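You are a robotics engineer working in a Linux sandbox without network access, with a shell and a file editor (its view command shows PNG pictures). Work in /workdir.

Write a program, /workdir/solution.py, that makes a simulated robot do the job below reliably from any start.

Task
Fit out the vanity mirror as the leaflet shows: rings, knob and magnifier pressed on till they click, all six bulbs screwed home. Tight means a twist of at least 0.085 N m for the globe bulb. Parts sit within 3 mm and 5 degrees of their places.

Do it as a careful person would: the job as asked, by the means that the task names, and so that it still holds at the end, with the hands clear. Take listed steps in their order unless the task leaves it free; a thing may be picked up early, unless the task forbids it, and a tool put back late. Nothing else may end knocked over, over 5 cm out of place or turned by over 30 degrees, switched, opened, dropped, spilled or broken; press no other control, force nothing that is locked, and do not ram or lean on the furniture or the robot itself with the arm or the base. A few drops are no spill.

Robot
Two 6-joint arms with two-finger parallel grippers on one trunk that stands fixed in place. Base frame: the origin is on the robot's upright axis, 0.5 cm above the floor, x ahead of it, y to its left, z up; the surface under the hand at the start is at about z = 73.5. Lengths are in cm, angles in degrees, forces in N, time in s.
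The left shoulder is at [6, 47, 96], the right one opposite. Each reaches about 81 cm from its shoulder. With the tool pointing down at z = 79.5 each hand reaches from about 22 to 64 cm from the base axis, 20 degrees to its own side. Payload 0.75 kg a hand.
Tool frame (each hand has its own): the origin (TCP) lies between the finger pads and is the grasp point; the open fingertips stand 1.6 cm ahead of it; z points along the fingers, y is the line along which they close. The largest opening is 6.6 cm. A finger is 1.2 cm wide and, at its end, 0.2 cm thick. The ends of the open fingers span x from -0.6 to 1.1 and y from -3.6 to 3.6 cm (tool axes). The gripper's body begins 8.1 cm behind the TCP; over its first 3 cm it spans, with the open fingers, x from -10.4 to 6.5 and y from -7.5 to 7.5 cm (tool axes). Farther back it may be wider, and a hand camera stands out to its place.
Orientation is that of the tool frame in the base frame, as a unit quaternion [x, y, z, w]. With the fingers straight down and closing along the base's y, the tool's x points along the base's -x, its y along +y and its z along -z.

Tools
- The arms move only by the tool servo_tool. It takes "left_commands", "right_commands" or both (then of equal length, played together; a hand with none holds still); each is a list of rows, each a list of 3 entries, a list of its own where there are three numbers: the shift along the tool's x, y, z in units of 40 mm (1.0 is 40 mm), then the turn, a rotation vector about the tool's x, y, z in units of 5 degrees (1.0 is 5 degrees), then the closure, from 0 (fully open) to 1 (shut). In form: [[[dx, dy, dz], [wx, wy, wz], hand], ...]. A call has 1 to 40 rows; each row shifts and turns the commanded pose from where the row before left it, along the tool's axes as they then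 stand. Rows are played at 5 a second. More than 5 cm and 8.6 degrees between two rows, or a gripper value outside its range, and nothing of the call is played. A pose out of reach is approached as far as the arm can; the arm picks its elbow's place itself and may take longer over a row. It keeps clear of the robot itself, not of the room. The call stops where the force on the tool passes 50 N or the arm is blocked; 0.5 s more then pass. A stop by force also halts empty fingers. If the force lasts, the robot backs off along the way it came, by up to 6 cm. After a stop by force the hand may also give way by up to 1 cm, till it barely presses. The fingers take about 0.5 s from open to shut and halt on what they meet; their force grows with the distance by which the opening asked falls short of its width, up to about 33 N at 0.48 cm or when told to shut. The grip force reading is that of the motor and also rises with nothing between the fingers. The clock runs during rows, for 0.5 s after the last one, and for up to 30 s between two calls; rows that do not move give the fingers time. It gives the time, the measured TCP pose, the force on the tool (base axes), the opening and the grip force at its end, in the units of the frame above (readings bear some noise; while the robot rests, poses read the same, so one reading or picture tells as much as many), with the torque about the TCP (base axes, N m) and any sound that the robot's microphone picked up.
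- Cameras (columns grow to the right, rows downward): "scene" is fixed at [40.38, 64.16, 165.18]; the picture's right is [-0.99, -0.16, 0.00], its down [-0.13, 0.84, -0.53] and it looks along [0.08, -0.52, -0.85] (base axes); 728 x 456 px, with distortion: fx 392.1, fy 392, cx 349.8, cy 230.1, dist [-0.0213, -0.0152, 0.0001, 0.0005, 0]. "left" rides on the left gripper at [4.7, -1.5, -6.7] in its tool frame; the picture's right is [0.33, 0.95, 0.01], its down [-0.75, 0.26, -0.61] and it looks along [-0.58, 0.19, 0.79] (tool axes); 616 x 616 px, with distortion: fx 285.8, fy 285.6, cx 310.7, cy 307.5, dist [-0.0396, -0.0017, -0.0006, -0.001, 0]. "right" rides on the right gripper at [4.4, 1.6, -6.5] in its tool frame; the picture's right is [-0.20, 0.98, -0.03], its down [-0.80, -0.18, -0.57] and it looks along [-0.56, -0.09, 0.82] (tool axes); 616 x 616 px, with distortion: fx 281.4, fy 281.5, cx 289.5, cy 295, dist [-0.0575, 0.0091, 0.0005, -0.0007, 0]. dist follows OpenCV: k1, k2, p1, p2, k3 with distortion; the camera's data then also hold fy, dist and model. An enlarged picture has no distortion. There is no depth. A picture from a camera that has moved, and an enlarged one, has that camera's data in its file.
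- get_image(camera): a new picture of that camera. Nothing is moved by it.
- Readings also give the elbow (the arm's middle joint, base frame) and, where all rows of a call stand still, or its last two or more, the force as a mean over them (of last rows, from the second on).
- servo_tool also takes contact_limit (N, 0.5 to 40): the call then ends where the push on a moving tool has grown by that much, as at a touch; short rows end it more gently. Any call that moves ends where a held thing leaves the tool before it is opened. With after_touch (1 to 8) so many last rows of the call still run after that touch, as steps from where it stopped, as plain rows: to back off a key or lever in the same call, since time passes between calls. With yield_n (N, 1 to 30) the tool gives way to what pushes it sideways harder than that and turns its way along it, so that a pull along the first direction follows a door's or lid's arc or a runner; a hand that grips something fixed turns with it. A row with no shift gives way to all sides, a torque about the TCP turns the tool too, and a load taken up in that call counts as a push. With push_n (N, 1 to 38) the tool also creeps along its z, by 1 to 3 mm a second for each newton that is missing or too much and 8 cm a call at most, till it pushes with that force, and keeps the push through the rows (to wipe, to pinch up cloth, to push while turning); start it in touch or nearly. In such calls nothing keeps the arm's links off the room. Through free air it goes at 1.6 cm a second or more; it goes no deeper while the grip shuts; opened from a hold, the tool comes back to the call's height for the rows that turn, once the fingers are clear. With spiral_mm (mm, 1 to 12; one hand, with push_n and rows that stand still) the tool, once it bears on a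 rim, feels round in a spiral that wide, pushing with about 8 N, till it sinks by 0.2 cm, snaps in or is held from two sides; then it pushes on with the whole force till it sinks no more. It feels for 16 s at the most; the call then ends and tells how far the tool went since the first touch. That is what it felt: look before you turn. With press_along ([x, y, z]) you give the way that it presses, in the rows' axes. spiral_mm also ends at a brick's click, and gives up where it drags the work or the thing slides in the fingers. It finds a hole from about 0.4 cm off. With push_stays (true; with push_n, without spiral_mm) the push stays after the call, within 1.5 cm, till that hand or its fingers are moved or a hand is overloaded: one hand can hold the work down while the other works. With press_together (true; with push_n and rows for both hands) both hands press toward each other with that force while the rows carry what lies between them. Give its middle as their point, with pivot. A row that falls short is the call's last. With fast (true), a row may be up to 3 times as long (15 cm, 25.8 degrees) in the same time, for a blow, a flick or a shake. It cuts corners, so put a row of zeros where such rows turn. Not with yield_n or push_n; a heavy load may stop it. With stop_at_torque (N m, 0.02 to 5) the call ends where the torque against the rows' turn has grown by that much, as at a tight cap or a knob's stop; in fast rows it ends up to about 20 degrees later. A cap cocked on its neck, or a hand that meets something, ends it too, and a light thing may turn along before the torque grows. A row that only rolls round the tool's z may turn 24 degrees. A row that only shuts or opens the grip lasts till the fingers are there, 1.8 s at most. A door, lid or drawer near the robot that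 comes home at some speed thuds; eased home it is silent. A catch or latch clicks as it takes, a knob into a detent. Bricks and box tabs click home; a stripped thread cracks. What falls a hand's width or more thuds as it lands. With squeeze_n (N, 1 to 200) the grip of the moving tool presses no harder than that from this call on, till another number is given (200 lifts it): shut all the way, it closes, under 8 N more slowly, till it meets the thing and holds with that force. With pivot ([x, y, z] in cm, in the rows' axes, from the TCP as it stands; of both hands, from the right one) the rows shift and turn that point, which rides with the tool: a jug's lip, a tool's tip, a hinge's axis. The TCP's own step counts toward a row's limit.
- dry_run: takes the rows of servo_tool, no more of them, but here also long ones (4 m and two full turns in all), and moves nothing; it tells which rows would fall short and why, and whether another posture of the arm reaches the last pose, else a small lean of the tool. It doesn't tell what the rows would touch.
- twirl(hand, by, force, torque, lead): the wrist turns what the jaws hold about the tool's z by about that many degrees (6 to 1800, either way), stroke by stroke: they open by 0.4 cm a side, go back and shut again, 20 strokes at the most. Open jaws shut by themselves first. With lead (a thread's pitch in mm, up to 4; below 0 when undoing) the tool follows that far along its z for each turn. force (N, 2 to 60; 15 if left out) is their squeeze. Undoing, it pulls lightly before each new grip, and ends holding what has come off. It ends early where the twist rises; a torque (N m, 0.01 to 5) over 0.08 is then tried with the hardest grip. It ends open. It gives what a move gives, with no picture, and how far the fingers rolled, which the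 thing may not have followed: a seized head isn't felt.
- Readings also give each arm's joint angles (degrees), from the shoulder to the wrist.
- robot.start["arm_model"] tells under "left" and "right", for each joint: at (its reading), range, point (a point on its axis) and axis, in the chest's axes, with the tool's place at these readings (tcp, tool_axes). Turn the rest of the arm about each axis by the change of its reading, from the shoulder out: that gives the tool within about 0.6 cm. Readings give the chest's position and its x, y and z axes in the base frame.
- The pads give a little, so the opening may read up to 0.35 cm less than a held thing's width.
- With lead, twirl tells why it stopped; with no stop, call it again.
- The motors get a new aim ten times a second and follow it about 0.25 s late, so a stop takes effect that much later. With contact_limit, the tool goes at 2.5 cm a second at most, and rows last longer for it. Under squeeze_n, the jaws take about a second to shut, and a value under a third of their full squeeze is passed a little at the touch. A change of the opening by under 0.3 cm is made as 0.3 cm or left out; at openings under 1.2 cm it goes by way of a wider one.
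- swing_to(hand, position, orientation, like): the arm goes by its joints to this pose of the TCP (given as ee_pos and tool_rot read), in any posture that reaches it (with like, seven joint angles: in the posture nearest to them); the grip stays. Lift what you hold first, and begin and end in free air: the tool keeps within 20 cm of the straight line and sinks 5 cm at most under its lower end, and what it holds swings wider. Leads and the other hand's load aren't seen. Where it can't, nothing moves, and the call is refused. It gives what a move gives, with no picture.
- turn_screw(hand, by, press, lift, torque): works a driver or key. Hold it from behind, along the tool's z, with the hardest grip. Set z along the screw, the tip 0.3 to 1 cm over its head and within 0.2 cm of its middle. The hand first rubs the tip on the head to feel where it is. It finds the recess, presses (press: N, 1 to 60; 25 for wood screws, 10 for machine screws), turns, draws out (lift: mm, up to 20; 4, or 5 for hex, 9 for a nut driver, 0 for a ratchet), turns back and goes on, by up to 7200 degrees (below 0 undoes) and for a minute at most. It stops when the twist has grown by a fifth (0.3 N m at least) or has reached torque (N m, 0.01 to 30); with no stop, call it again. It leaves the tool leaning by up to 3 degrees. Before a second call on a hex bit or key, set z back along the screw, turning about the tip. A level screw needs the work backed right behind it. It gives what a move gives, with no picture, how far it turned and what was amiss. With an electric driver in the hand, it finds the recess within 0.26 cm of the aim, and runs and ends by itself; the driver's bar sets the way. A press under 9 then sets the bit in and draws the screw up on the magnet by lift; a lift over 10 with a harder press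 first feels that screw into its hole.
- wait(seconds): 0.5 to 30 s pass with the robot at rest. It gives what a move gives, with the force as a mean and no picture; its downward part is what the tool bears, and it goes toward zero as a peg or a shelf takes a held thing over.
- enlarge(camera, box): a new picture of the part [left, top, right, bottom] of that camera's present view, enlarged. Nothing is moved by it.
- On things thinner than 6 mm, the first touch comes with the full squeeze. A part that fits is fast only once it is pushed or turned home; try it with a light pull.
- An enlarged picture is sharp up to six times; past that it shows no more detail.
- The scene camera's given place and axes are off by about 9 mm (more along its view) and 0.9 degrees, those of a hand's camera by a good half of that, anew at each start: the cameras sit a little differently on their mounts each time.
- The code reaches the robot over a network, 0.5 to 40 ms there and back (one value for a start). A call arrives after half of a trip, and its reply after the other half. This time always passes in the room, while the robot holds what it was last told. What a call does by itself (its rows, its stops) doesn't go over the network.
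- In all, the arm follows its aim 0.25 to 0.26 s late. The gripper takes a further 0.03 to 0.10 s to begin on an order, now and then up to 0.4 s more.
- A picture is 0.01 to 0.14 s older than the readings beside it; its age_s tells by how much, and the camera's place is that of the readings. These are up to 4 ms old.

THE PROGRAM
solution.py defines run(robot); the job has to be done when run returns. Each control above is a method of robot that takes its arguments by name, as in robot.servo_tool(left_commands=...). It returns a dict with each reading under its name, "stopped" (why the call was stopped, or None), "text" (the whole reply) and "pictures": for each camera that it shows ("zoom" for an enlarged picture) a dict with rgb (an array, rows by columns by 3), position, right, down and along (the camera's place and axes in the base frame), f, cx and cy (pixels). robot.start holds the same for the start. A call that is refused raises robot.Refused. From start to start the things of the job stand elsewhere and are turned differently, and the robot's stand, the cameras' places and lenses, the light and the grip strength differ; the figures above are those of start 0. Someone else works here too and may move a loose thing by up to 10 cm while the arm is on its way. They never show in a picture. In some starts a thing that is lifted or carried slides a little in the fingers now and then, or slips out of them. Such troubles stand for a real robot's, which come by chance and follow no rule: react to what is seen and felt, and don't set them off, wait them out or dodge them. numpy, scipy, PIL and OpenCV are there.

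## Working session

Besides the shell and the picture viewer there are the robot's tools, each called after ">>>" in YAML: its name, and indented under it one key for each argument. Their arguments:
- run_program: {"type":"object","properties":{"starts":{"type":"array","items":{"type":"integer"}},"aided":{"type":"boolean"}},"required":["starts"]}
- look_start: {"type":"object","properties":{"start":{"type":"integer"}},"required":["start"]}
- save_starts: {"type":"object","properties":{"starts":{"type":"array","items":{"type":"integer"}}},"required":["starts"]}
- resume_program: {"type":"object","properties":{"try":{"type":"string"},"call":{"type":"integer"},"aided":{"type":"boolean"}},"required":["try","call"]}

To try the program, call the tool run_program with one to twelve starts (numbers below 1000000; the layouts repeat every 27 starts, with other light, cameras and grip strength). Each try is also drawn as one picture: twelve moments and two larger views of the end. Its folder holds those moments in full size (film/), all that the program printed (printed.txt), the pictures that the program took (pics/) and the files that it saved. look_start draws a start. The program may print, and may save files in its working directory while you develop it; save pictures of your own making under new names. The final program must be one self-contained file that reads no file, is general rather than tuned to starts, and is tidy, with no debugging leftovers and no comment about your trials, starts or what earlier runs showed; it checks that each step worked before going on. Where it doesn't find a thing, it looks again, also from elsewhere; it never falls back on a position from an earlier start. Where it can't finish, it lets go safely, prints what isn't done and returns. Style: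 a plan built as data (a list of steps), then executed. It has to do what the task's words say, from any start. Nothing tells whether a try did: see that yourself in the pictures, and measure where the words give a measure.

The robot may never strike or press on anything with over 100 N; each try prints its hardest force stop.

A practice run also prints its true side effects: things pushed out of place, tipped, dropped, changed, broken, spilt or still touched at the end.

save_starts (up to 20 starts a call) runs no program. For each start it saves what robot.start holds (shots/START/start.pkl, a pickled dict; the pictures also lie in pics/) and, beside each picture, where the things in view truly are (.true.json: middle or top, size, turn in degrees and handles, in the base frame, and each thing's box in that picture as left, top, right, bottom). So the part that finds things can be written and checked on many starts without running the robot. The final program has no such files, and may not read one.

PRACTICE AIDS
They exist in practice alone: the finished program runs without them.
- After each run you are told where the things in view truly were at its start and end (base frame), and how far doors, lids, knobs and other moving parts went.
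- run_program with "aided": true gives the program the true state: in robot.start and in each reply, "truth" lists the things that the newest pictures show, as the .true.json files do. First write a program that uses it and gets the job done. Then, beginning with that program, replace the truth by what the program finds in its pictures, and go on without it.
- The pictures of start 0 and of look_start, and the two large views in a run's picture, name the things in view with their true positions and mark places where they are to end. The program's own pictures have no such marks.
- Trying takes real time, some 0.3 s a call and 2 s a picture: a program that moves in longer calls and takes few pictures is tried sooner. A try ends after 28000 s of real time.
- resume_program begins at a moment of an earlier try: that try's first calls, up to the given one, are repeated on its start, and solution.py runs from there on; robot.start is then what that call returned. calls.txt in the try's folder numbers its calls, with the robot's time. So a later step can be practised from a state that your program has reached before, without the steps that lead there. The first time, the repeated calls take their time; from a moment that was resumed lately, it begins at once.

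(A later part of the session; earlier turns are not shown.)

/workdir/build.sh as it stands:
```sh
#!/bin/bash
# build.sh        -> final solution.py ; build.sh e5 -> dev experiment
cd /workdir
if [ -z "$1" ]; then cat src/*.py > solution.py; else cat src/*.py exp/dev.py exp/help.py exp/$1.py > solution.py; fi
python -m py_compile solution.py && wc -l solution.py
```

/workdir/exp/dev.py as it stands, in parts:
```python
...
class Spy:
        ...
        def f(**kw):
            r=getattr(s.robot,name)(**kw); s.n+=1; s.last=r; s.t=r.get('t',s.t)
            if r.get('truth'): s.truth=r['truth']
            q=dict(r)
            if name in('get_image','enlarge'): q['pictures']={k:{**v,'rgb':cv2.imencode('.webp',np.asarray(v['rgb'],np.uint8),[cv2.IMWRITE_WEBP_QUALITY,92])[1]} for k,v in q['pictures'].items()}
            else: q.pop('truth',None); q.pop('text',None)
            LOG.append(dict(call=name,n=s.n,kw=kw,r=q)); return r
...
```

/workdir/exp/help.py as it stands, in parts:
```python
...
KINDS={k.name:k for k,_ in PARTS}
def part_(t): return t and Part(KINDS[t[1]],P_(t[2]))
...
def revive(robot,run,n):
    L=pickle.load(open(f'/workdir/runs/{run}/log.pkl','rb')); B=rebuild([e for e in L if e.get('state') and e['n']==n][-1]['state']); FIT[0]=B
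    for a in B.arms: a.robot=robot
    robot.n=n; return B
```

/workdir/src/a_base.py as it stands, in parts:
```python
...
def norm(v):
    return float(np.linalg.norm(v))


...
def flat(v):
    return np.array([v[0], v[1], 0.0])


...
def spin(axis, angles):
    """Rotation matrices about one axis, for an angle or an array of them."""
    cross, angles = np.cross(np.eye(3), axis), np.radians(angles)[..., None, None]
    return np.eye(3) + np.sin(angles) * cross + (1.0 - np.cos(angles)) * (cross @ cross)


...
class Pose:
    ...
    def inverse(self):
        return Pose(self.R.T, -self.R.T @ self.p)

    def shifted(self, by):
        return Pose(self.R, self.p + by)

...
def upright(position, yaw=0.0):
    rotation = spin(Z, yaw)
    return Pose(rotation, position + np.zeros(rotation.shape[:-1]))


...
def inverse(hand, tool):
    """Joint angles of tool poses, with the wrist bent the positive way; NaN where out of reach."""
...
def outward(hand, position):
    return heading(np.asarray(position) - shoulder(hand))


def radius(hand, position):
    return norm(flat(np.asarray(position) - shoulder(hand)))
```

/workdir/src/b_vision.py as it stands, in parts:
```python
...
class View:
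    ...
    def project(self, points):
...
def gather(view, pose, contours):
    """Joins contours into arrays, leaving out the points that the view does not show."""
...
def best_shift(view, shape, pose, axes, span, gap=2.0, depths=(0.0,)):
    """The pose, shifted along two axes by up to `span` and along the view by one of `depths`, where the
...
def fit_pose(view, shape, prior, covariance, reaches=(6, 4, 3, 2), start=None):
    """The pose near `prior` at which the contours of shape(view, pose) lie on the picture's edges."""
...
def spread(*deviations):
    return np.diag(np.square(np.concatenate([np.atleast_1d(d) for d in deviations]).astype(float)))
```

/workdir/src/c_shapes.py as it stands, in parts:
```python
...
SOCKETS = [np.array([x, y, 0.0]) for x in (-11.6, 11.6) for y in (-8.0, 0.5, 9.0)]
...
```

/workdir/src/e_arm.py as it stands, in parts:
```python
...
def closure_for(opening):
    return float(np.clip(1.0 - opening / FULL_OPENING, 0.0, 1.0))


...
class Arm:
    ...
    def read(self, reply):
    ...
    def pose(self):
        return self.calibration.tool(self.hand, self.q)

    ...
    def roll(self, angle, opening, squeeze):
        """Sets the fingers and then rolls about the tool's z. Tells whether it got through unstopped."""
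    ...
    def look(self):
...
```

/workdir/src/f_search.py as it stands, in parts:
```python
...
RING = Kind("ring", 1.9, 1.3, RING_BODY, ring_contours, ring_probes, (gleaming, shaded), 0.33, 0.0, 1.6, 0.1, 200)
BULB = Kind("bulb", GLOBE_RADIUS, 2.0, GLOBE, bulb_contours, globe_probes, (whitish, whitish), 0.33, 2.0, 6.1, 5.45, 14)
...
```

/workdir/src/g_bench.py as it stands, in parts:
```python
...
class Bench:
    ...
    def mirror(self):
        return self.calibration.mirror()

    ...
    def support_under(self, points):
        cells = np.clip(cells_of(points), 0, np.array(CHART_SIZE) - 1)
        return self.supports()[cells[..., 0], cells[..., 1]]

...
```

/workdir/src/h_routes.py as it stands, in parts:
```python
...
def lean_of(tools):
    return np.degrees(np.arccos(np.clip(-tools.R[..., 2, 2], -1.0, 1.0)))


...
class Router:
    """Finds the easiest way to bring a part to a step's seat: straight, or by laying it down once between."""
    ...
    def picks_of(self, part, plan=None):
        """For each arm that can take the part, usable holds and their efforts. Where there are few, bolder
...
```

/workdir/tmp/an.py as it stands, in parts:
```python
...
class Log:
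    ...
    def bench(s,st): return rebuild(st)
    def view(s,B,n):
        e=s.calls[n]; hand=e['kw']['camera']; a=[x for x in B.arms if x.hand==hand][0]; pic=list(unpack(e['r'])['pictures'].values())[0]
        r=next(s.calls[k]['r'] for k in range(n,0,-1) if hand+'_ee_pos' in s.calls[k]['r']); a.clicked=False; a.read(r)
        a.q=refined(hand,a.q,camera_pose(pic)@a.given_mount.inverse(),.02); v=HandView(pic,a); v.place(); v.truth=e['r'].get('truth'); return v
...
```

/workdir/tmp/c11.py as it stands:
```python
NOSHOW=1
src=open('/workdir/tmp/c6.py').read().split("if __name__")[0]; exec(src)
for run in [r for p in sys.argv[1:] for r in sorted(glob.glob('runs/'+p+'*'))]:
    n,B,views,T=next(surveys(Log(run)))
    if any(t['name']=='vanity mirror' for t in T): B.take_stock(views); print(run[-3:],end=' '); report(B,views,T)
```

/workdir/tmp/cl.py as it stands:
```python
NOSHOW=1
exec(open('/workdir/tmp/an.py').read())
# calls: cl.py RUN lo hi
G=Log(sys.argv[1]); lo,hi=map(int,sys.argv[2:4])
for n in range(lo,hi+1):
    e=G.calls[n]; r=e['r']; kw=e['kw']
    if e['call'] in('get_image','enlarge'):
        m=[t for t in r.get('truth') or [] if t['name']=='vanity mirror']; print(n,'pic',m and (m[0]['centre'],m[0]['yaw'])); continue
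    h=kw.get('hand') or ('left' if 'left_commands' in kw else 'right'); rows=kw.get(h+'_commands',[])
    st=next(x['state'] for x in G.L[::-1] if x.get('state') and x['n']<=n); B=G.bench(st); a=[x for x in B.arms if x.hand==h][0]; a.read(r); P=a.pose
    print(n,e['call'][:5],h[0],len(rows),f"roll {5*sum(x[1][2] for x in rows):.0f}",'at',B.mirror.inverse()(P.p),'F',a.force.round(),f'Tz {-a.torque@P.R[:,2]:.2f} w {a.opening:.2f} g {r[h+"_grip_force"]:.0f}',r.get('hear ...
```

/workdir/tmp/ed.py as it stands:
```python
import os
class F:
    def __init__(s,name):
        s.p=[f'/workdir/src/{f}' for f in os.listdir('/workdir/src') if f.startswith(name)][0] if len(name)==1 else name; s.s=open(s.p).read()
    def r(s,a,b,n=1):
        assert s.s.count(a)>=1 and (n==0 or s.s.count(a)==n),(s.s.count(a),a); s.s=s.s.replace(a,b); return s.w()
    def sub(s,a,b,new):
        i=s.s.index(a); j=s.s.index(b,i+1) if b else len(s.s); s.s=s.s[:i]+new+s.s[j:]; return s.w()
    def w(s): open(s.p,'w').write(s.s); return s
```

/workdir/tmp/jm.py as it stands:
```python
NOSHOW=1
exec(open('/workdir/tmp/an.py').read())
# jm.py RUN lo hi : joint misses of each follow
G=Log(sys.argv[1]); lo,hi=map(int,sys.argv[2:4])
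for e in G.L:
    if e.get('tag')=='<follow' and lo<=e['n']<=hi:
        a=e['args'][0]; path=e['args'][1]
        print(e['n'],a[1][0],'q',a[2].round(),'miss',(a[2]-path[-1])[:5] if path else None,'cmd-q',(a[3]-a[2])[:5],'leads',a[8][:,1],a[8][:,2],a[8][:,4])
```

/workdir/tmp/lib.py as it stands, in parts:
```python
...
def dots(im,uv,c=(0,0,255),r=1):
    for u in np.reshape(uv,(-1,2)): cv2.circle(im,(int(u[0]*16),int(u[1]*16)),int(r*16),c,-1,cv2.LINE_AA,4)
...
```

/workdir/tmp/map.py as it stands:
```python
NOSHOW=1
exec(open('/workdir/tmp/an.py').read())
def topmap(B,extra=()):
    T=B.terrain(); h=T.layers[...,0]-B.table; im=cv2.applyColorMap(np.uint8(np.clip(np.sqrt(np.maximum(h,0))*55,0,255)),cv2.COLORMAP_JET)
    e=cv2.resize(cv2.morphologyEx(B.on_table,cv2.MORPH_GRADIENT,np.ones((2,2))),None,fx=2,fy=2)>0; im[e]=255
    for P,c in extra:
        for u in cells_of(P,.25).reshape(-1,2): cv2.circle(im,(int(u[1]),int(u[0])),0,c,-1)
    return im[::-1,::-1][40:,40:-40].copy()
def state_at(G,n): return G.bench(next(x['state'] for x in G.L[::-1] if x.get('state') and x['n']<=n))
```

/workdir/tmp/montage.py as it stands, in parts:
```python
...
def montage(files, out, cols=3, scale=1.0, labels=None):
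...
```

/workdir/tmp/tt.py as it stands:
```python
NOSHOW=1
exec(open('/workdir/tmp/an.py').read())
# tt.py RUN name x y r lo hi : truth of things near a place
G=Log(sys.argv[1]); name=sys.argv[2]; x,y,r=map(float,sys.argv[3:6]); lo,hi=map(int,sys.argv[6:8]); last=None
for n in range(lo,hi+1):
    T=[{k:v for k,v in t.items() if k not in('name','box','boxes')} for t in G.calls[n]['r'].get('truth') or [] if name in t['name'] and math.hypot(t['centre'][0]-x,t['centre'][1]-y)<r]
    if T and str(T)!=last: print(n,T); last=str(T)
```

```bash
cd /workdir && grep -A2 "move.*36.5 *-38" tmp/tr_274.txt | cut -c1-100; cat > tmp/lo.py <<'E'
NOSHOW=1
exec(open('/workdir/tmp/an.py').read())
D=[]
for run in [r for p in sys.argv[1:] for r in sorted(glob.glob('runs/'+p+'*'))]:
    G=Log(run)
    for e in G.L:
        if e.get('tag')=='<fit_pose': last=e['result']
        if e.get('tag')=='<locate':
            d=e['result'][2]-e['args'][2][2][2]; D.append((e['args'][2][1],*d))
            if abs(d[2])>.3: print(run[5:8]+run[-3:],e['n'],e['args'][2][1],d,round(last[2],2))
for k in KINDS: A=np.array([d[1:] for d in D if d[0]==k]); print(k,len(A),A.mean(0),A.std(0))
E
python tmp/lo.py 032 035 037
```

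```text
335 move 7.2 right [ 36.5  -38.5   74.01] lean 15 relay [45.69  2.59 76.69]
343  locate 0.62 [ 0.21 -0.2  -0.72  0.    0.    0.  ]
343 move 7.2 right [ 65.5  -32.5   74.01] lean 15 relay [45.69  2.59 76.69]
--
455 move 2.5 right [ 36.5 -38.5  74.1] lean 30  
460  locate 0.92 [ 0.28 -0.18 -0.    0.    0.    0.  ]
465  load 0.99 141 [-0.05  0.   -0.01  0.06 -0.1   0.03] w3.67
035273 757 ring [-0.04  0.32 -0.34] 0.31
035274 343 ring [ 0.21 -0.2  -0.72] 0.62
magnifier 38 [-0.3   0.1   0.04] [0.2  0.21 0.08]
knob 38 [-0.19  0.02 -0.1 ] [0.23 0.25 0.05]
ring 272 [ 0.14 -0.    0.02] [0.17 0.16 0.06]
bulb 365 [ 0.03  0.01 -0.01] [0.11 0.11 0.08]
```

```bash
cd /workdir && python - <<'E'
exec(open('tmp/ed.py').read())
F('i').r("fit = fit_pose(view, shape, start, spread(0.4, 0.4, 0.3, [0.3] * 3), (8, 6, 4, 3, 2))","fit = fit_pose(view, shape, start, spread(0.4, 0.4, 0.3 if kind is BULB else 0.08, [0.3] * 3), (8, 6, 4, 3, 2))")
F('i').r("            return upright(fit.pose.p)\n","            return upright([*fit.pose.p[:2], max(fit.pose.p[2], self.support_under(fit.pose.p) - 0.2)])\n")
E
cat > tmp/lo2.py <<'E'
NOSHOW=1
exec(open('/workdir/tmp/an.py').read())
G=Log('035_start274'); e=[e for e in G.L if e.get('tag')=='>locate' and e['n']==342][0]; B=G.bench(e['state']); v=G.view(B,343); p=part_(e['args'][2])
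ims=[]
for sz,sched in((.3,(8,6,4,3,2)),(.08,(8,6,4,3,2)),(.08,(4,3,2,2))):
    s=best_shift(v,RING.contours,p.pose,[X,Y],2.); s=best_shift(v,RING.contours,s,[X,Y],.4); f=fit_pose(v,RING.contours,s,spread(.4,.4,sz,[.3]*3),sched); print(s.p-p.pose.p,f.pose.p-p.pose.p,f.support)
    c=v.project(p.pose.p).astype(int); im=cv2.resize(bgr(v),None,fx=2.5,fy=2.5); dots(im,(v.project(f.pose(gather(v,f.pose,RING.contours(v,f.pose))[0]))+.5)*2.5-.5,(255,128,0),1); c=(c*2.5).astype(int); ims.append(im[c[1]-170:c[1]+170,c[0]-170:c[0]+170])
montage(ims,'tmp/m0.png',3,1,'abc')
E
rm -f tmp/m0.png; python tmp/lo2.py; grep -n "^def fit_pose" -A42 src/b_vision.py
```

```text
[ 0.25 -0.23  0.  ] [ 0.21 -0.2  -0.71] 0.6016949152542372
[ 0.25 -0.23  0.  ] [ 0.27 -0.18  0.06] 0.9180327868852459
[ 0.25 -0.23  0.  ] [ 0.27 -0.18  0.07] 0.9098360655737705
192:def fit_pose(view, shape, prior, covariance, reaches=(6, 4, 3, 2), start=None):
193-    """The pose near `prior` at which the contours of shape(view, pose) lie on the picture's edges."""
194-    stiffness = np.linalg.inv(covariance)
195-    step = np.zeros(6) if start is None else prior.step_to(start)
196-    for reach in reaches:
197-        pose = prior.nudged(step)
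198-        points, normals, channel, weight = gather(view, pose, shape(view, pose))
199-        if len(points) < 8:
200-            return Fit(prior, covariance, 0.0, 0)
201-        uv = view.project(pose(points))
202-        offsets, found = find_edges(view, uv, normals, channel, reach)
203-        edges = uv + offsets[:, None] * normals
204-
205-        def misses(trial):
206-            return np.sum((view.project(prior.nudged(trial)(points)) - edges) * normals, axis=1)
207-
208-        slopes = np.array([misses(step + 1e-3 * e) - misses(step) for e in np.eye(6)]).T * 1e3
209-        for scale in (0.5 * reach, 0.35 * reach, 0.25 * reach):
210-            miss = misses(step)
211-            trust = found * weight / 0.8 ** 2 / (1.0 + (miss / scale) ** 2) ** 2
212-            information = slopes.T @ (slopes * trust[:, None]) + stiffness
213-            step = step - np.linalg.solve(information, slopes.T @ (trust * miss) + stiffness @ step)
214-    on_edge = found & (np.abs(misses(step)) < 0.5 * reaches[-1])
215-    support = float(on_edge @ weight / weight.sum())
216-    return Fit(prior.nudged(step), np.linalg.inv(information), support, int(on_edge.sum()))
217-
218-
219-def spread(*deviations):
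220-    return np.diag(np.square(np.concatenate([np.atleast_1d(d) for d in deviations]).astype(float)))
```

View /workdir/tmp/m0.png

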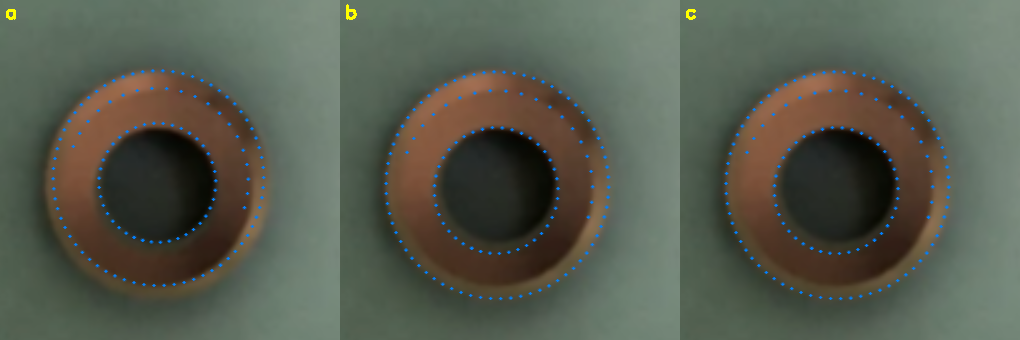

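```bash
cd /workdir && ./build.sh empty
```

```text
2137 solution.py
```

>>> run_program:
  starts: [304,324,325,327,332,345,346,348,349,350,335,339]
  aided: true

```text
start 304: the program ran to its end; ended at 2001 s after 1107 calls; force stops 0; side effects: none; picture: runs/038_start304/film.png
truly, at the start (base frame, cm): 
truly, at the end (base frame, cm): 
The mirror is fitted out.
calls 1107 pics 157 t 2001 cpu 60

start 324: the program ran to its end; ended at 2335 s after 1361 calls; force stops 0; side effects: none; picture: runs/038_start324/film.png
truly, at the start (base frame, cm): 
truly, at the end (base frame, cm): vanity mirror middle [52.2, 6.6, 75.6], turned -102.0 degrees; trim ring middle [50.4, -4.9, 76.7], turned -60.0 degrees; trim ring middle [63.4, 16.1, 76.7], turned 142.0 degrees; trim ring middle [58.7, -6.6, 76.7], turned 31.0 degrees; trim ring middle [46.7, 19.5, 76.7], turned 150.0 degrees; trim ring middle [42.1, -3.2, 76.7], turned -46.0 degrees; trim ring middle [55.1, 17.8, 76.7], turned 81.0 degrees; globe bulb middle [46.7, 19.5, 79.3], turned -14.0 degrees; globe bulb middle [58.7, -6.6, 79.3], turned 165.0 degrees; globe bulb middle [63.4, 16.1, 79.3], turned 16.0 degrees; globe bulb middle [42.1, -3.2, 79.3], turned 105.0 degrees; globe bulb middle [50.4, -4.9, 79.3], turned 96.0 degrees; globe bulb middle [55.1, 17.8, 79.3], turned 6.0 degrees; dimmer knob middle [41.6, 4.6, 76.9], turned -141.0 degrees; magnifying mirror middle [43.1, 12.0, 76.8], turned 163.0 degrees; bulb rack middle [56.0, 32.2, 74.5], turned 86.0 degrees
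Setback: the magnifier sits badly in the fingers
Setback: the left arm was stopped: stopped in row 5 (left hand): the held thing left the tool; the commanded pose is now the measured one
The mirror is fitted out.
calls 1361 pics 236 t 2335 cpu 85

start 325: the program ran to its end; ended at 1977 s after 1105 calls; force stops 0; side effects: none; picture: runs/038_start325/film.png
truly, at the start (base frame, cm): 
truly, at the end (base frame, cm): 
The mirror is fitted out.
calls 1105 pics 165 t 1977 cpu 60

start 327: the program ran to its end; ended at 2111 s after 1167 calls; force stops 0; side effects: none; picture: runs/038_start327/film.png
truly, at the start (base frame, cm): vanity mirror middle [48.3, -8.1, 76.1], turned -97.0 degrees; trim ring middle [40.7, -26.0, 74.6], turned 63.0 degrees; trim ring middle [32.6, -28.9, 74.6], turned -176.0 degrees; trim ring middle [56.5, -27.7, 74.6], turned -94.0 degrees; trim ring middle [39.5, -46.1, 74.6], turned -30.0 degrees; trim ring middle [66.0, -24.1, 74.6], turned -138.0 degrees; trim ring middle [63.3, -34.0, 74.6], turned -143.0 degrees; globe bulb middle [68.6, 9.1, 75.5], turned 170.0 degrees; globe bulb middle [75.8, 21.3, 75.5], turned -152.0 degrees; globe bulb middle [46.1, 36.5, 75.5], turned -74.0 degrees; globe bulb middle [34.3, 23.1, 75.4], turned 66.0 degrees; globe bulb middle [40.8, 11.8, 75.5], turned -101.0 degrees; globe bulb middle [63.2, 14.5, 75.5], turned 163.0 degrees; dimmer knob middle [58.9, -36.0, 74.8], turned -62.0 degrees; magnifying mirror middle [56.2, -43.2, 74.7], turned -129.0 degrees; bulb rack middle [52.1, 20.9, 75.0], turned -94.0 degrees
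truly, at the end (base frame, cm): vanity mirror middle [47.6, -8.2, 76.1], turned -96.0 degrees; trim ring middle [55.3, -20.7, 77.2], turned -11.0 degrees; trim ring middle [49.4, 3.3, 77.2], turned 83.0 degrees; trim ring middle [38.4, -18.8, 77.2], turned 42.0 degrees; trim ring middle [57.9, 2.3, 77.2], turned 163.0 degrees; trim ring middle [41.0, 4.2, 77.2], turned -52.0 degrees; trim ring middle [46.8, -19.8, 77.2], turned 90.0 degrees; globe bulb middle [55.3, -20.7, 79.8], turned -152.0 degrees; globe bulb middle [41.0, 4.2, 79.8], turned -30.0 degrees; globe bulb middle [38.4, -18.8, 79.8], turned 62.0 degrees; globe bulb middle [46.8, -19.8, 79.8], turned -150.0 degrees; globe bulb middle [57.9, 2.3, 79.8], turned 1.0 degrees; globe bulb middle [49.4, 3.3, 79.8], turned -15.0 degrees; dimmer knob middle [37.2, -11.0, 77.4], turned 178.0 degrees; magnifying mirror middle [38.1, -3.6, 77.3], turned 35.0 degrees; bulb rack middle [51.9, 21.0, 75.0], turned -94.0 degrees
Setback: the magnifier is no longer where it was
The mirror is fitted out.
calls 1167 pics 185 t 2111 cpu 82

start 332: the program ran to its end; ended at 1899 s after 1186 calls; force stops 0; side effects: none; picture: runs/038_start332/film.png
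truly, at the start (base frame, cm): vanity mirror middle [45.7, 7.4, 76.9], turned -87.0 degrees; trim ring middle [69.3, -22.5, 75.5], turned 160.0 degrees; trim ring middle [50.0, -16.1, 75.5], turned 26.0 degrees; trim ring middle [37.2, -13.8, 75.5], turned 145.0 degrees; trim ring middle [63.8, -19.9, 75.5], turned -163.0 degrees; trim ring middle [46.0, -30.9, 75.5], turned 158.0 degrees; trim ring middle [32.7, -27.9, 75.5], turned -20.0 degrees; globe bulb middle [68.5, 33.5, 76.4], turned 12.0 degrees; globe bulb middle [29.6, 27.3, 76.4], turned 115.0 degrees; globe bulb middle [35.3, 52.4, 76.3], turned 87.0 degrees; globe bulb middle [58.6, 47.4, 76.4], turned -69.0 degrees; globe bulb middle [31.1, 38.5, 76.4], turned -8.0 degrees; globe bulb middle [29.5, 43.9, 76.4], turned 137.0 degrees; dimmer knob middle [28.3, 5.5, 75.7], turned -116.0 degrees; magnifying mirror middle [64.1, 6.6, 75.6], turned -77.0 degrees; bulb rack middle [44.1, 35.9, 75.9], turned -89.0 degrees
truly, at the end (base frame, cm): vanity mirror middle [46.1, 6.7, 76.9], turned -89.0 degrees; trim ring middle [46.7, -4.9, 78.1], turned -79.0 degrees; trim ring middle [55.2, -4.8, 78.1], turned 8.0 degrees; trim ring middle [46.5, 18.3, 78.1], turned -90.0 degrees; trim ring middle [38.2, -4.9, 78.1], turned 8.0 degrees; trim ring middle [55.0, 18.4, 78.1], turned -173.0 degrees; globe bulb middle [46.5, 18.3, 80.7], turned -46.0 degrees; globe bulb middle [38.2, -4.9, 80.7], turned 108.0 degrees; globe bulb middle [55.2, -4.8, 80.7], turned 42.0 degrees; globe bulb middle [55.0, 18.4, 80.7], turned -15.0 degrees; globe bulb middle [31.1, 38.5, 76.4], turned -8.0 degrees; globe bulb middle [46.7, -4.9, 80.7], turned 87.0 degrees; dimmer knob middle [36.1, 2.6, 78.3], turned -105.0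 degrees; magnifying mirror middle [36.1, 10.1, 78.2], turned -5.0 degrees; bulb rack middle [44.1, 35.9, 75.9], turned -89.0 degrees
Setback: the ring is no longer where it was
Setback: no ring lies where it can be taken
Setback: no ring lies where it can be taken
Setback: no ring lies where it can be taken
Setback: no ring lies where it can be taken
Setback: no ring lies where it can be taken
Setback: no ring lies where it can be taken
Not done: ring, bulb.
calls 1186 pics 278 t 1899 cpu 110

start 345: the program ran to its end; ended at 2968 s after 1741 calls; force stops 0; side effects: none; picture: runs/038_start345/film.png
truly, at the start (base frame, cm): vanity mirror middle [50.9, -2.1, 75.8], turned -8.0 degrees; trim ring middle [30.8, -22.7, 74.4], turned 22.0 degrees; trim ring middle [45.2, -36.7, 74.4], turned 76.0 degrees; trim ring middle [61.4, -27.3, 74.4], turned 29.0 degrees; trim ring middle [51.5, -42.6, 74.4], turned 95.0 degrees; trim ring middle [67.7, -35.6, 74.4], turned -56.0 degrees; trim ring middle [34.8, -39.8, 74.4], turned 6.0 degrees; globe bulb middle [63.2, 31.6, 75.4], turned 69.0 degrees; globe bulb middle [35.5, 32.6, 75.4], turned -23.0 degrees; globe bulb middle [64.7, 20.1, 75.4], turned 53.0 degrees; globe bulb middle [58.9, 16.8, 75.4], turned -85.0 degrees; globe bulb middle [56.4, 40.2, 75.3], turned -87.0 degrees; globe bulb middle [32.1, 20.4, 75.3], turned 92.0 degrees; dimmer knob middle [40.1, -27.8, 74.6], turned -58.0 degrees; magnifying mirror middle [55.3, -26.7, 74.5], turned 105.0 degrees; bulb rack middle [49.0, 25.8, 74.8], turned -96.0 degrees
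truly, at the end (base frame, cm): vanity mirror middle [50.0, -3.1, 75.8], turned -16.0 degrees; trim ring middle [61.3, -5.7, 77.0], turned -108.0 degrees; trim ring middle [36.6, -7.7, 77.0], turned 111.0 degrees; trim ring middle [59.0, -13.9, 77.0], turned 37.0 degrees; trim ring middle [63.6, 2.5, 77.0], turned 55.0 degrees; globe bulb middle [61.3, -5.7, 79.6], turned 131.0 degrees; globe bulb middle [63.6, 2.5, 79.6], turned 27.0 degrees; globe bulb middle [36.6, -7.7, 79.6], turned 60.0 degrees; globe bulb middle [38.9, 0.5, 79.6], turned 104.0 degrees; globe bulb middle [59.0, -13.9, 79.6], turned 172.0 degrees; globe bulb middle [69.3, -12.6, 76.5], turned 59.0 degrees; dimmer knob middle [51.1, -13.8, 77.2], turned 101.0 degrees; magnifying mirror middle [43.9, -11.8, 77.1], turned -173.0 degrees; bulb rack middle [48.9, 25.8, 74.8], turned -96.0 degrees
Setback: the fingers missed the bulb
Setback: no bulb lies where it can be taken
Setback: no bulb lies where it can be taken
Setback: no bulb lies where it can be taken
Setback: the bulb is no longer where it was
Setback: the bulb is no longer where it was
Setback: the bulb is no longer where it was
Setback: the bulb is no longer where it was
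Not done: bulb.
calls 1741 pics 332 t 2968 cpu 112

start 346: the program ran to its end; ended at 2099 s after 1200 calls; force stops 0; side effects: none; picture: runs/038_start346/film.png
truly, at the start (base frame, cm): vanity mirror middle [43.3, -4.1, 75.7], turned -179.0 degrees; trim ring middle [48.5, -21.4, 74.3], turned 25.0 degrees; trim ring middle [35.5, -44.3, 74.3], turned -169.0 degrees; trim ring middle [66.1, -16.2, 74.3], turned -170.0 degrees; trim ring middle [58.5, -39.7, 74.3], turned 5.0 degrees; trim ring middle [43.6, -31.4, 74.3], turned -151.0 degrees; trim ring middle [32.1, -32.3, 74.3], turned 69.0 degrees; globe bulb middle [64.2, 33.9, 75.2], turned 40.0 degrees; globe bulb middle [64.4, 22.6, 75.2], turned 24.0 degrees; globe bulb middle [50.1, 36.2, 75.2], turned -62.0 degrees; globe bulb middle [36.9, 35.6, 75.1], turned 130.0 degrees; globe bulb middle [64.0, -4.9, 75.2], turned -162.0 degrees; globe bulb middle [63.7, 10.1, 75.2], turned 73.0 degrees; dimmer knob middle [39.5, -24.8, 74.5], turned 47.0 degrees; magnifying mirror middle [54.9, -29.5, 74.4], turned -165.0 degrees; bulb rack middle [46.0, 24.2, 74.7], turned -89.0 degrees
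truly, at the end (base frame, cm): vanity mirror middle [43.6, -5.1, 75.7], turned 180.0 degrees; trim ring middle [32.0, -14.0, 76.9], turned 94.0 degrees; trim ring middle [55.3, 2.9, 76.9], turned 9.0 degrees; trim ring middle [32.1, 3.0, 76.9], turned -67.0 degrees; trim ring middle [55.2, -14.1, 76.9], turned 106.0 degrees; trim ring middle [55.2, -5.6, 76.9], turned 84.0 degrees; trim ring middle [32.0, -5.5, 76.9], turned -114.0 degrees; globe bulb middle [55.3, 2.9, 79.5], turned 1.0 degrees; globe bulb middle [32.1, 3.0, 79.5], turned 71.0 degrees; globe bulb middle [32.0, -14.0, 79.5], turned 60.0 degrees; globe bulb middle [55.2, -5.6, 79.5], turned 45.0 degrees; globe bulb middle [55.2, -14.1, 79.5], turned -166.0 degrees; globe bulb middle [32.0, -5.5, 79.5], turned 75.0 degrees; dimmer knob middle [39.7, 4.9, 77.1], turned -63.0 degrees; magnifying mirror middle [47.2, 4.9, 77.0], turned 149.0 degrees; bulb rack middle [46.0, 24.2, 74.7], turned -89.0 degrees
Setback: the bulb sits badly in the fingers
Setback: the left arm was stopped: stopped in row 6 (left hand): the held thing left the tool; the commanded pose is now the measured one
The mirror is fitted out.
calls 1200 pics 212 t 2099 cpu 71

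start 348: the program ran to its end; ended at 1845 s after 1051 calls; force stops 0; side effects: none; picture: runs/038_start348/film.png
truly, at the start (base frame, cm): vanity mirror middle [45.7, -4.5, 76.8], turned -96.0 degrees; trim ring middle [62.1, -15.7, 75.3], turned -175.0 degrees; trim ring middle [50.8, -32.0, 75.3], turned -121.0 degrees; trim ring middle [43.2, -34.9, 75.3], turned 148.0 degrees; trim ring middle [36.5, -23.8, 75.3], turned -150.0 degrees; trim ring middle [55.0, -41.0, 75.3], turned 70.0 degrees; trim ring middle [35.4, -41.8, 75.3], turned -162.0 degrees; globe bulb middle [33.6, 22.4, 76.2], turned -53.0 degrees; globe bulb middle [62.4, 17.8, 76.3], turned 129.0 degrees; globe bulb middle [44.6, 36.9, 76.3], turned 103.0 degrees; globe bulb middle [37.3, 35.6, 76.3], turned -45.0 degrees; globe bulb middle [40.1, 13.8, 76.2], turned 96.0 degrees; globe bulb middle [60.0, 34.9, 76.3], turned 116.0 degrees; dimmer knob middle [41.7, -25.5, 75.5], turned -128.0 degrees; magnifying mirror middle [60.9, -24.4, 75.4], turned 109.0 degrees; bulb rack middle [48.0, 22.2, 75.7], turned -96.0 degrees
truly, at the end (base frame, cm): vanity mirror middle [45.1, -4.7, 76.8], turned -95.0 degrees; trim ring middle [53.1, -17.1, 77.9], turned -174.0 degrees; trim ring middle [46.6, 6.8, 77.9], turned 165.0 degrees; trim ring middle [36.1, -15.6, 77.9], turned -149.0 degrees; trim ring middle [44.6, -16.3, 77.9], turned -167.0 degrees; trim ring middle [38.1, 7.5, 77.9], turned -35.0 degrees; trim ring middle [55.1, 6.0, 77.9], turned 118.0 degrees; globe bulb middle [55.1, 6.0, 80.5], turned 3.0 degrees; globe bulb middle [46.6, 6.8, 80.5], turned -26.0 degrees; globe bulb middle [44.6, -16.3, 80.5], turned 28.0 degrees; globe bulb middle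 [36.1, -15.6, 80.5], turned 61.0 degrees; globe bulb middle [38.1, 7.5, 80.5], turned -16.0 degrees; globe bulb middle [53.1, -17.1, 80.5], turned -150.0 degrees; dimmer knob middle [34.8, -7.9, 78.1], turned -84.0 degrees; magnifying mirror middle [35.4, -0.4, 78.0], turned -135.0 degrees; bulb rack middle [48.0, 22.2, 75.7], turned -96.0 degrees
The mirror is fitted out.
calls 1051 pics 165 t 1845 cpu 68

start 349: the program ran to its end; ended at 1688 s after 941 calls; force stops 0; side effects: none; picture: runs/038_start349/film.png
truly, at the start (base frame, cm): vanity mirror middle [40.4, -5.3, 75.5], turned -96.0 degrees; trim ring middle [28.5, -30.4, 74.1], turned -8.0 degrees; trim ring middle [44.3, -31.1, 74.1], turned -152.0 degrees; trim ring middle [67.8, -24.5, 74.1], turned 77.0 degrees; trim ring middle [52.9, -34.0, 74.1], turned 2.0 degrees; trim ring middle [48.5, -38.6, 74.1], turned 32.0 degrees; trim ring middle [56.1, -25.2, 74.1], turned -147.0 degrees; globe bulb middle [30.4, 21.9, 75.0], turned -148.0 degrees; globe bulb middle [46.2, 28.3, 77.2], turned -1.0 degrees; globe bulb middle [72.8, 31.2, 75.0], turned -53.0 degrees; globe bulb middle [62.7, 13.6, 75.1], turned -45.0 degrees; globe bulb middle [43.0, 39.6, 75.1], turned 76.0 degrees; globe bulb middle [51.4, 14.3, 75.0], turned -117.0 degrees; dimmer knob middle [34.2, -48.3, 74.3], turned -93.0 degrees; magnifying mirror middle [55.7, -41.7, 74.2], turned 21.0 degrees; bulb rack middle [46.6, 24.8, 74.5], turned -83.0 degrees
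truly, at the end (base frame, cm): vanity mirror middle [40.1, -5.7, 75.5], turned -98.0 degrees; trim ring middle [50.7, 4.5, 76.7], turned -132.0 degrees; trim ring middle [30.6, -16.0, 76.7], turned 9.0 degrees; trim ring middle [33.9, 7.0, 76.7], turned 44.0 degrees; trim ring middle [39.0, -17.2, 76.7], turned -118.0 degrees; trim ring middle [47.4, -18.4, 76.7], turned -120.0 degrees; trim ring middle [42.3, 5.7, 76.7], turned 136.0 degrees; globe bulb middle [47.4, -18.4, 79.3], turned -152.0 degrees; globe bulb middle [39.0, -17.2, 79.3], turned 103.0 degrees; globe bulb middle [42.3, 5.7, 79.3], turned -60.0 degrees; globe bulb middle [33.9, 7.0, 79.3], turned -30.0 degrees; globe bulb middle [30.6, -16.0, 79.3], turned -1.0 degrees; globe bulb middle [50.7, 4.5, 79.3], turned -16.0 degrees; dimmer knob middle [29.7, -8.2, 76.9], turned -155.0 degrees; magnifying mirror middle [30.7, -0.8, 76.8], turned -177.0 degrees; bulb rack middle [46.5, 24.8, 74.5], turned -83.0 degrees
Setback: the fingers missed the ring
The mirror is fitted out.
calls 941 pics 161 t 1688 cpu 62

start 350: the program ran to its end; ended at 1732 s after 980 calls; force stops 0; side effects: none; picture: runs/038_start350/film.png
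truly, at the start (base frame, cm): vanity mirror middle [40.9, -5.1, 75.7], turned -100.0 degrees; trim ring middle [47.6, -48.1, 74.2], turned -49.0 degrees; trim ring middle [42.1, -40.9, 74.2], turned -41.0 degrees; trim ring middle [48.1, -34.4, 74.2], turned 124.0 degrees; trim ring middle [39.0, -30.5, 74.2], turned -153.0 degrees; trim ring middle [60.3, -41.4, 74.2], turned -171.0 degrees; trim ring middle [57.8, -16.3, 74.2], turned 44.0 degrees; globe bulb middle [58.1, 13.3, 75.2], turned -166.0 degrees; globe bulb middle [65.6, 20.7, 75.2], turned 150.0 degrees; globe bulb middle [60.5, -3.9, 75.1], turned -33.0 degrees; globe bulb middle [28.4, 22.3, 75.1], turned -6.0 degrees; globe bulb middle [57.6, 22.5, 75.2], turned -179.0 degrees; globe bulb middle [30.2, 30.3, 75.1], turned -131.0 degrees; dimmer knob middle [34.4, -39.9, 74.4], turned -167.0 degrees; magnifying mirror middle [39.1, -54.8, 74.3], turned 60.0 degrees; bulb rack middle [42.6, 19.5, 74.6], turned -92.0 degrees
truly, at the end (base frame, cm): vanity mirror middle [40.8, -5.1, 75.7], turned -100.0 degrees; trim ring middle [51.7, 4.7, 76.8], turned -155.0 degrees; trim ring middle [30.8, -15.1, 76.8], turned 34.0 degrees; trim ring middle [39.2, -16.6, 76.8], turned -162.0 degrees; trim ring middle [47.6, -18.1, 76.8], turned 89.0 degrees; trim ring middle [43.4, 6.2, 76.8], turned -97.0 degrees; trim ring middle [35.0, 7.7, 76.8], turned 165.0 degrees; globe bulb middle [30.8, -15.1, 79.5], turned -30.0 degrees; globe bulb middle [35.0, 7.7, 79.5], turned -15.0 degrees; globe bulb middle [47.6, -18.1, 79.5], turned -136.0 degrees; globe bulb middle [51.7, 4.7, 79.5], turned -15.0 degrees; globe bulb middle [39.2, -16.6, 79.5], turned 43.0 degrees; globe bulb middle [43.4, 6.2, 79.5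], turned -59.0 degrees; dimmer knob middle [30.2, -7.2, 77.1], turned 89.0 degrees; magnifying mirror middle [31.6, 0.1, 76.9], turned 15.0 degrees; bulb rack middle [42.6, 19.5, 74.6], turned -92.0 degrees
The mirror is fitted out.
calls 980 pics 159 t 1732 cpu 57

start 335: the program ran to its end; ended at 1891 s after 1128 calls; force stops 0; side effects: none; picture: runs/038_start335/film.png
truly, at the start (base frame, cm): 
truly, at the end (base frame, cm): 
Setback: the ring is no longer where it was
Setback: the bulb sits badly in the fingers
The mirror is fitted out.
calls 1128 pics 193 t 1891 cpu 73

start 339: the program ran to its end; ended at 2201 s after 1225 calls; force stops 0; side effects: none; picture: runs/038_start339/film.png
truly, at the start (base frame, cm): vanity mirror middle [47.4, -6.7, 75.4], turned 176.0 degrees; trim ring middle [39.9, -32.4, 74.0], turned -167.0 degrees; trim ring middle [45.8, -28.8, 74.0], turned -120.0 degrees; trim ring middle [62.5, -29.6, 74.0], turned -7.0 degrees; trim ring middle [38.1, -38.0, 74.0], turned -120.0 degrees; trim ring middle [54.0, -27.6, 74.0], turned -108.0 degrees; trim ring middle [54.7, -35.3, 74.0], turned 46.0 degrees; globe bulb middle [39.2, 12.4, 74.8], turned -104.0 degrees; globe bulb middle [51.3, 13.8, 74.8], turned -133.0 degrees; globe bulb middle [29.5, 20.7, 74.9], turned -146.0 degrees; globe bulb middle [39.3, 20.3, 75.4], turned 64.0 degrees; globe bulb middle [44.3, 41.1, 74.8], turned -137.0 degrees; globe bulb middle [66.0, 34.2, 74.8], turned 130.0 degrees; dimmer knob middle [30.2, -29.4, 74.2], turned 162.0 degrees; magnifying mirror middle [46.1, -38.8, 74.1], turned -13.0 degrees; bulb rack middle [47.3, 27.5, 74.4], turned -93.0 degrees
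truly, at the end (base frame, cm): vanity mirror middle [47.0, -6.9, 75.4], turned 176.0 degrees; trim ring middle [35.4, -6.5, 76.6], turned -166.0 degrees; trim ring middle [34.7, -14.9, 76.6], turned -78.0 degrees; trim ring middle [58.5, -8.2, 76.6], turned 26.0 degrees; trim ring middle [36.0, 2.0, 76.6], turned -136.0 degrees; trim ring middle [59.2, 0.2, 76.6], turned 158.0 degrees; trim ring middle [57.9, -16.7, 76.6], turned 108.0 degrees; globe bulb middle [34.7, -14.9, 79.2], turned 58.0 degrees; globe bulb middle [35.4, -6.5, 79.2], turned -54.0 degrees; globe bulb middle [58.5, -8.2, 79.2], turned 125.0 degrees; globe bulb middle [36.0, 2.0, 79.2], turned 90.0 degrees; globe bulb middle [59.2, 0.2, 79.2], turned 1.0 degrees; globe bulb middle [57.9, -16.7, 79.2], turned -180.0 degrees; dimmer knob middle [43.8, 3.4, 76.8], turned 27.0 degrees; magnifying mirror middle [51.3, 2.9, 76.7], turned -152.0 degrees; bulb rack middle [47.2, 27.3, 74.4], turned -93.0 degrees
Setback: the fingers missed the bulb
The mirror is fitted out.
calls 1225 pics 183 t 2201 cpu 73
```

```bash
cd /workdir; for r in 324 332 335 339 345 346; do python tmp/an.py 038_start$r 0 2000 > tmp/tr_$r.txt; done; grep -m1 -B14 "recover" tmp/tr_345.txt | cut -c1-110; echo; grep -m1 -B5 "recover" tmp/tr_339.txt | cut -c1-110; echo; grep -m1 -B2 "recover" tmp/tr_332.txt; python tmp/c6.py 038_start332 | cut -c1-230 | head -3
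```

```text
411  locate 0.98 [-0.12 -0.04 -0.13 -0.54 -1.5   0.79]
416  load 0.95 87 [ 0.03 -0.03  0.03 -0.11  0.45 -0.06] w3.65
416   put_on
421  mirror True 0.85 402 [-0.03 -0.   -0.01  0.08]
421  load 0.87 83 [ 0.   -0.01 -0.01 -0.12 -0.07 -0.13] w3.65
424  mirror True 0.92 267 [-0.02 -0.02  0.01  0.02]
424  load 0.91 87 [-0.   -0.    0.   -0.13 -0.02  0.07] w3.65
427  mirror True 0.89 169 [-0.01 -0.01 -0.   -0.06]
427  load 0.84 70 [ 0.01  0.01 -0.01  0.52 -0.93 -0.  ] w3.65
429  screw right lean 20 [np.float64(-48.0), np.float64(48.0)]
434  mirror True 0.92 237 [-0.    0.03 -0.    0.02]
437  mirror True 0.92 193 [-0.01  0.01 -0.   -0.03]
437   bulb_height 5.417 0.92
447 !screw the fingers missed the bulb
447   recover

966  screw left lean 8 [np.float64(-168.0), np.float64(168.0)]
971  mirror True 0.95 563 [ 0.04  0.02 -0.   -0.02]
974  mirror True 0.94 558 [-0.    0.    0.    0.01]
974   bulb_height 5.431 1.00
985 !screw the fingers missed the bulb
985   recover

337 move 8.9 right [ 69.   -22.5   74.63] lean 30 relay [44.34  3.85 77.29]
345 !locate the ring is no longer where it was
345   recover
58 err 0.59 axes 3 2 7 2 3 2  m 0.78/0.85 vs 0.35/0.00 k 0.65/0.85 vs 0.53/0.27 r 0.90/0.66 vs 0.51/0.26 b 0.87/0.69 vs 0.49/0.35 
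395 err 0.44 axes 3 2 7 2 3 2  r 0.91/0.78 vs 0.48/0.24 b 0.88/0.69 vs 0.53/0.29 
450 err 0.45 axes 10 2 7 15 3 2  r 0.88/0.78 vs 0.57/0.30 b 0.86/0.71 vs 0.56/0.30 
```

```bash
cd /workdir && python tmp/cl.py 038_start345 437 450 | cut -c1-130;  python tmp/cl.py 038_start339 974 988 | cut -c1-130; python tmp/tt.py 038_start332 ring 69 -22 14 340 460 | cut -c1-200 | tail -2; grep -A8 "^10[0-9][0-9] == " tmp/tr_339.txt | head -9 | cut -c1-100
```

```text
437 pic ([50.7, -2.1, 75.8], -8.0)
438 servo r 3 roll 0 at [10.74 -8.65 10.49] F [11.  7. -0.] Tz 0.03 w 6.20 g 0  
439 servo r 9 roll -0 at [11.79 -7.78  5.89] F [-12.  -8.   2.] Tz -0.03 w 6.20 g 0  
440 servo r 6 roll 0 at [11.79 -7.78  5.89] F [-11.  -7.   1.] Tz -0.00 w 6.20 g 0  
441 servo r 4 roll 0 at [11.69 -8.08  4.96] F [13. 10. -1.] Tz -0.07 w 6.20 g 0  
442 servo r 3 roll -44 at [11.64 -8.12  4.98] F [ 0.  2. -3.] Tz 0.01 w 6.20 g 0  
443 servo r 10 roll 88 at [12.1  -8.64  5.2 ] F [ 8.  4. -0.] Tz 0.03 w 3.42 g 3  
444 servo r 6 roll 0 at [11.88 -8.4   5.19] F [ 4.  2. -2.] Tz 0.03 w 6.22 g 0  
445 servo r 4 roll 0 at [11.58 -7.97  5.28] F [-10.  -8.   1.] Tz 0.05 w 6.22 g 0  
446 servo r 5 roll -88 at [11.58 -7.77  5.49] F [-10.  -6.   0.] Tz 0.03 w 6.22 g 0  
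447 servo r 10 roll 88 at [11.73 -7.74  5.53] F [-3. -2.  1.] Tz 0.02 w 0.00 g 16  
448 servo r 3 roll 0 at [11.73 -7.74  5.53] F [-2. -2.  1.] Tz 0.01 w 1.60 g 0  
449 servo r 8 roll 1 at [11.67 -7.78 12.81] F [-8. -6. -1.] Tz -0.00 w 1.60 g 0  
450 servo r 15 roll -8 at [ -2.32 -45.29  22.57] F [6. 0. 1.] Tz 0.04 w 1.60 g 0  
974 pic ([47.1, -6.9, 75.4], 176.0)
975 servo l 3 roll 0 at [11.94  0.23 10.39] F [ 5. -8. -1.] Tz -0.01 w 6.19 g 0  
976 servo l 9 roll -1 at [11.18  0.51  5.64] F [-7. 11. -0.] Tz -0.01 w 6.19 g 0  
977 servo l 6 roll 0 at [11.18  0.51  5.64] F [-6. 11.  1.] Tz 0.02 w 6.19 g 0  
978 servo l 4 roll 0 at [11.49  0.72  5.19] F [  8. -13.  -2.] Tz -0.01 w 6.19 g 0  
979 servo l 9 roll -167 at [11.66  0.48  5.14] F [-1.  2. -3.] Tz -0.02 w 6.19 g 0  
980 servo l 22 roll 333 at [11.9   0.72  5.49] F [ 2. -4. -1.] Tz 0.01 w 3.53 g 3  
981 servo l 6 roll 0 at [11.88  0.71  5.49] F [ 3. -5. -2.] Tz -0.02 w 6.23 g 0  
982 servo l 4 roll -0 at [11.4   0.7   5.71] F [-7. 12.  0.] Tz -0.02 w 6.23 g 0  
983 servo l 4 roll 0 at [11.64  0.73  5.28] F [  7. -13.  -0.] Tz -0.02 w 6.23 g 0  
984 servo l 17 roll -333 at [11.67  0.62  5.26] F [ 5. -8. -2.] Tz 0.01 w 6.23 g 0  
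985 servo l 22 roll 333 at [11.7   0.68  5.27] F [  6. -13.  -3.] Tz -0.00 w 0.00 g 13  
986 servo l 3 roll 0 at [11.72  0.62  5.29] F [ 2. -2. -2.] Tz -0.00 w 1.61 g 0  
987 servo l 7 roll 0 at [11.49  0.6  14.65] F [-7. 12. -3.] Tz -0.01 w 1.61 g 0  
988 servo l 40 roll -157 at [  0.63 -39.1   22.31] F [ 6. -3. -0.] Tz -0.01 w 1.61 g 0  
345 [{'centre': [76.8, -22.3, 75.5], 'size': [3.8, 3.6, 1.3], 'yaw': 158.0, 'tilt': 0, 'foot_top_z': [74.8, 76.1]}]
1036 == bulb [11.6  0.5] t 1836
1036 move 5.1 right [ 41.09 -14.31  77.85] lean 30  
1041  mirror True 0.93 236 [ 0.01  0.02 -0.02  0.  ]
1041  locate 0.91 [ 0.02  0.05  0.04 -0.88  0.7  -3.81]
1046  load 0.93 77 [ 0.03  0.04  0.06  0.26 -0.11 -0.2 ] w3.64
1046   put_on
1051  mirror True 0.91 470 [-0. -0.  0. -0.]
1051  load 0.83 70 [ 0.   -0.01  0.    0.07 -0.23  0.12] w3.64
1054  mirror True 0.82 420 [ 0. -0. -0. -0.]
```

```bash
cd /workdir && cat > exp/e19.py <<'E'
def main(robot):
    f=revive(robot,'038_start345',437); robot.n=442
    for a in f.arms: a.read(robot.start); a.clicked=False
    a=f.arms[1]; a.closure=closure_for(6.2); seat=f.mirror(SOCKETS[3])
    def rep(tag):
        a.look(); print(tag,a.pose.p-seat,a.opening,[(t['centre'],t['yaw'],t['tilt']) for t in robot.truth if 'bulb' in t['name'] and norm(flat(t['centre']-seat))<6])
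    rep('open'); a.roll(0.,0.,4.5); rep('shut')
    for k in (5,10,20,50): a.roll(k,0.,4.5); rep(k)
E
./build.sh e19; cat > tmp/d4.py <<'E'
exec(open('/workdir/tmp/map.py').read())
G=Log('038_start332')
e=[e for e in G.L if e.get('tag')=='>carry_out' and e['n']==395][0]; B=G.bench(e['state']); st=[s for s in B.plan if not s.placed][0]
p=[p for p in B.loose if p.kind is RING][0]; print(p.pose.p,radius('right',p.pose.p),B.leaflet.inverse()(p.pose.p)); P0=p.pose
for leaf in (B.leaflet,None):
  B.leaflet=leaf; r=Router(B,st)
  for d in np.arange(-2.5,1.6,.5):
    p.pose=P0.shifted(d*spin(Z,outward('right',P0.p))[:,0]); print(d,[(len(c),round(float(c.min()),1),round(float(lean_of(H[c.argmin()])))) for a,_,H,c in r.picks_of(p)],end='; ')
  print()
E
python tmp/d4.py
```

```text
2144 solution.py
[ 76.   -23.    74.69] 74.0 [  9.63 -25.41   0.  ]
-2.5 [(3, 6.0, 52)]; -2.0 [(2, 7.5, 52)]; -1.5 [(1, 7.2, 52)]; -1.0 [(1, 7.5, 52)]; -0.5 [(5, 14.7, 52)]; 0.0 [(1, 18.3, 56)]; 0.5 []; 1.0 []; 1.5 []; 
-2.5 [(7, 2.3, 45)]; -2.0 [(5, 2.3, 45)]; -1.5 [(5, 2.8, 45)]; -1.0 [(3, 4.9, 45)]; -0.5 [(2, 8.3, 52)]; 0.0 [(1, 10.1, 52)]; 0.5 []; 1.0 []; 1.5 []; 
```

>>> resume_program:
  try: "038_start345"
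  call: 442
  aided: true

```text
start 345: the program ran to its end; ended at 700 s after 11 calls; force stops 0; side effects: van bulb5 is still touched; picture: runs/039_start345/film.png
truly, at the start (base frame, cm): vanity mirror middle [50.9, -2.1, 75.8], turned -8.0 degrees; trim ring middle [30.8, -22.7, 74.4], turned 22.0 degrees; trim ring middle [45.2, -36.7, 74.4], turned 76.0 degrees; trim ring middle [61.4, -27.3, 74.4], turned 29.0 degrees; trim ring middle [51.5, -42.6, 74.4], turned 95.0 degrees; trim ring middle [67.7, -35.6, 74.4], turned -56.0 degrees; trim ring middle [34.8, -39.8, 74.4], turned 6.0 degrees; globe bulb middle [63.2, 31.6, 75.4], turned 69.0 degrees; globe bulb middle [35.5, 32.6, 75.4], turned -23.0 degrees; globe bulb middle [64.7, 20.1, 75.4], turned 53.0 degrees; globe bulb middle [58.9, 16.8, 75.4], turned -85.0 degrees; globe bulb middle [56.4, 40.2, 75.3], turned -87.0 degrees; globe bulb middle [32.1, 20.4, 75.3], turned 92.0 degrees; dimmer knob middle [40.1, -27.8, 74.6], turned -58.0 degrees; magnifying mirror middle [55.3, -26.7, 74.5], turned 105.0 degrees; bulb rack middle [49.0, 25.8, 74.8], turned -96.0 degrees
truly, at the end (base frame, cm): vanity mirror middle [50.7, -2.1, 75.8], turned -8.0 degrees; trim ring middle [62.2, -3.3, 77.0], turned -101.0 degrees; trim ring middle [38.1, -8.4, 77.0], turned 119.0 degrees; trim ring middle [61.0, -11.7, 77.0], turned 44.0 degrees; trim ring middle [39.3, 0.0, 77.0], turned -69.0 degrees; globe bulb middle [63.2, 31.6, 75.4], turned 69.0 degrees; globe bulb middle [35.5, 32.6, 75.4], turned -23.0 degrees; globe bulb middle [64.7, 20.1, 75.4], turned 53.0 degrees; globe bulb middle [58.9, 16.8, 75.4], turned -85.0 degrees; globe bulb middle [56.4, 40.2, 75.3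], turned -87.0 degrees; globe bulb middle [61.1, -12.0, 80.6], turned 98.0 degrees; dimmer knob middle [53.2, -12.6, 77.2], turned 108.0 degrees; magnifying mirror middle [45.8, -11.5, 77.1], turned -166.0 degrees; leaflet middle [80.2, -4.2, 87.0], turned -94.0 degrees; bulb rack middle [49.0, 25.8, 74.8], turned -96.0 degrees
open [-0.   -0.14  4.98] 6.2 [([61.1, -11.7, 80.5], 178.0, 0)]
shut [ 0.06 -0.18  5.02] 3.5 [([61.1, -11.7, 80.5], 178.0, 1)]
5 [ 0.07 -0.19  5.02] 3.5 [([61.1, -11.7, 80.5], 173.0, 1)]
10 [ 0.11 -0.25  5.07] 3.48 [([61.2, -11.7, 80.5], 164.0, 3)]
20 [ 0.18 -0.35  5.04] 3.42 [([61.3, -11.8, 80.6], 146.0, 6)]
50 [ 0.06 -0.33  5.  ] 3.4 [([61.1, -12.0, 80.6], 98.0, 7)]
calls 453 pics 6 t 700 cpu 1
```

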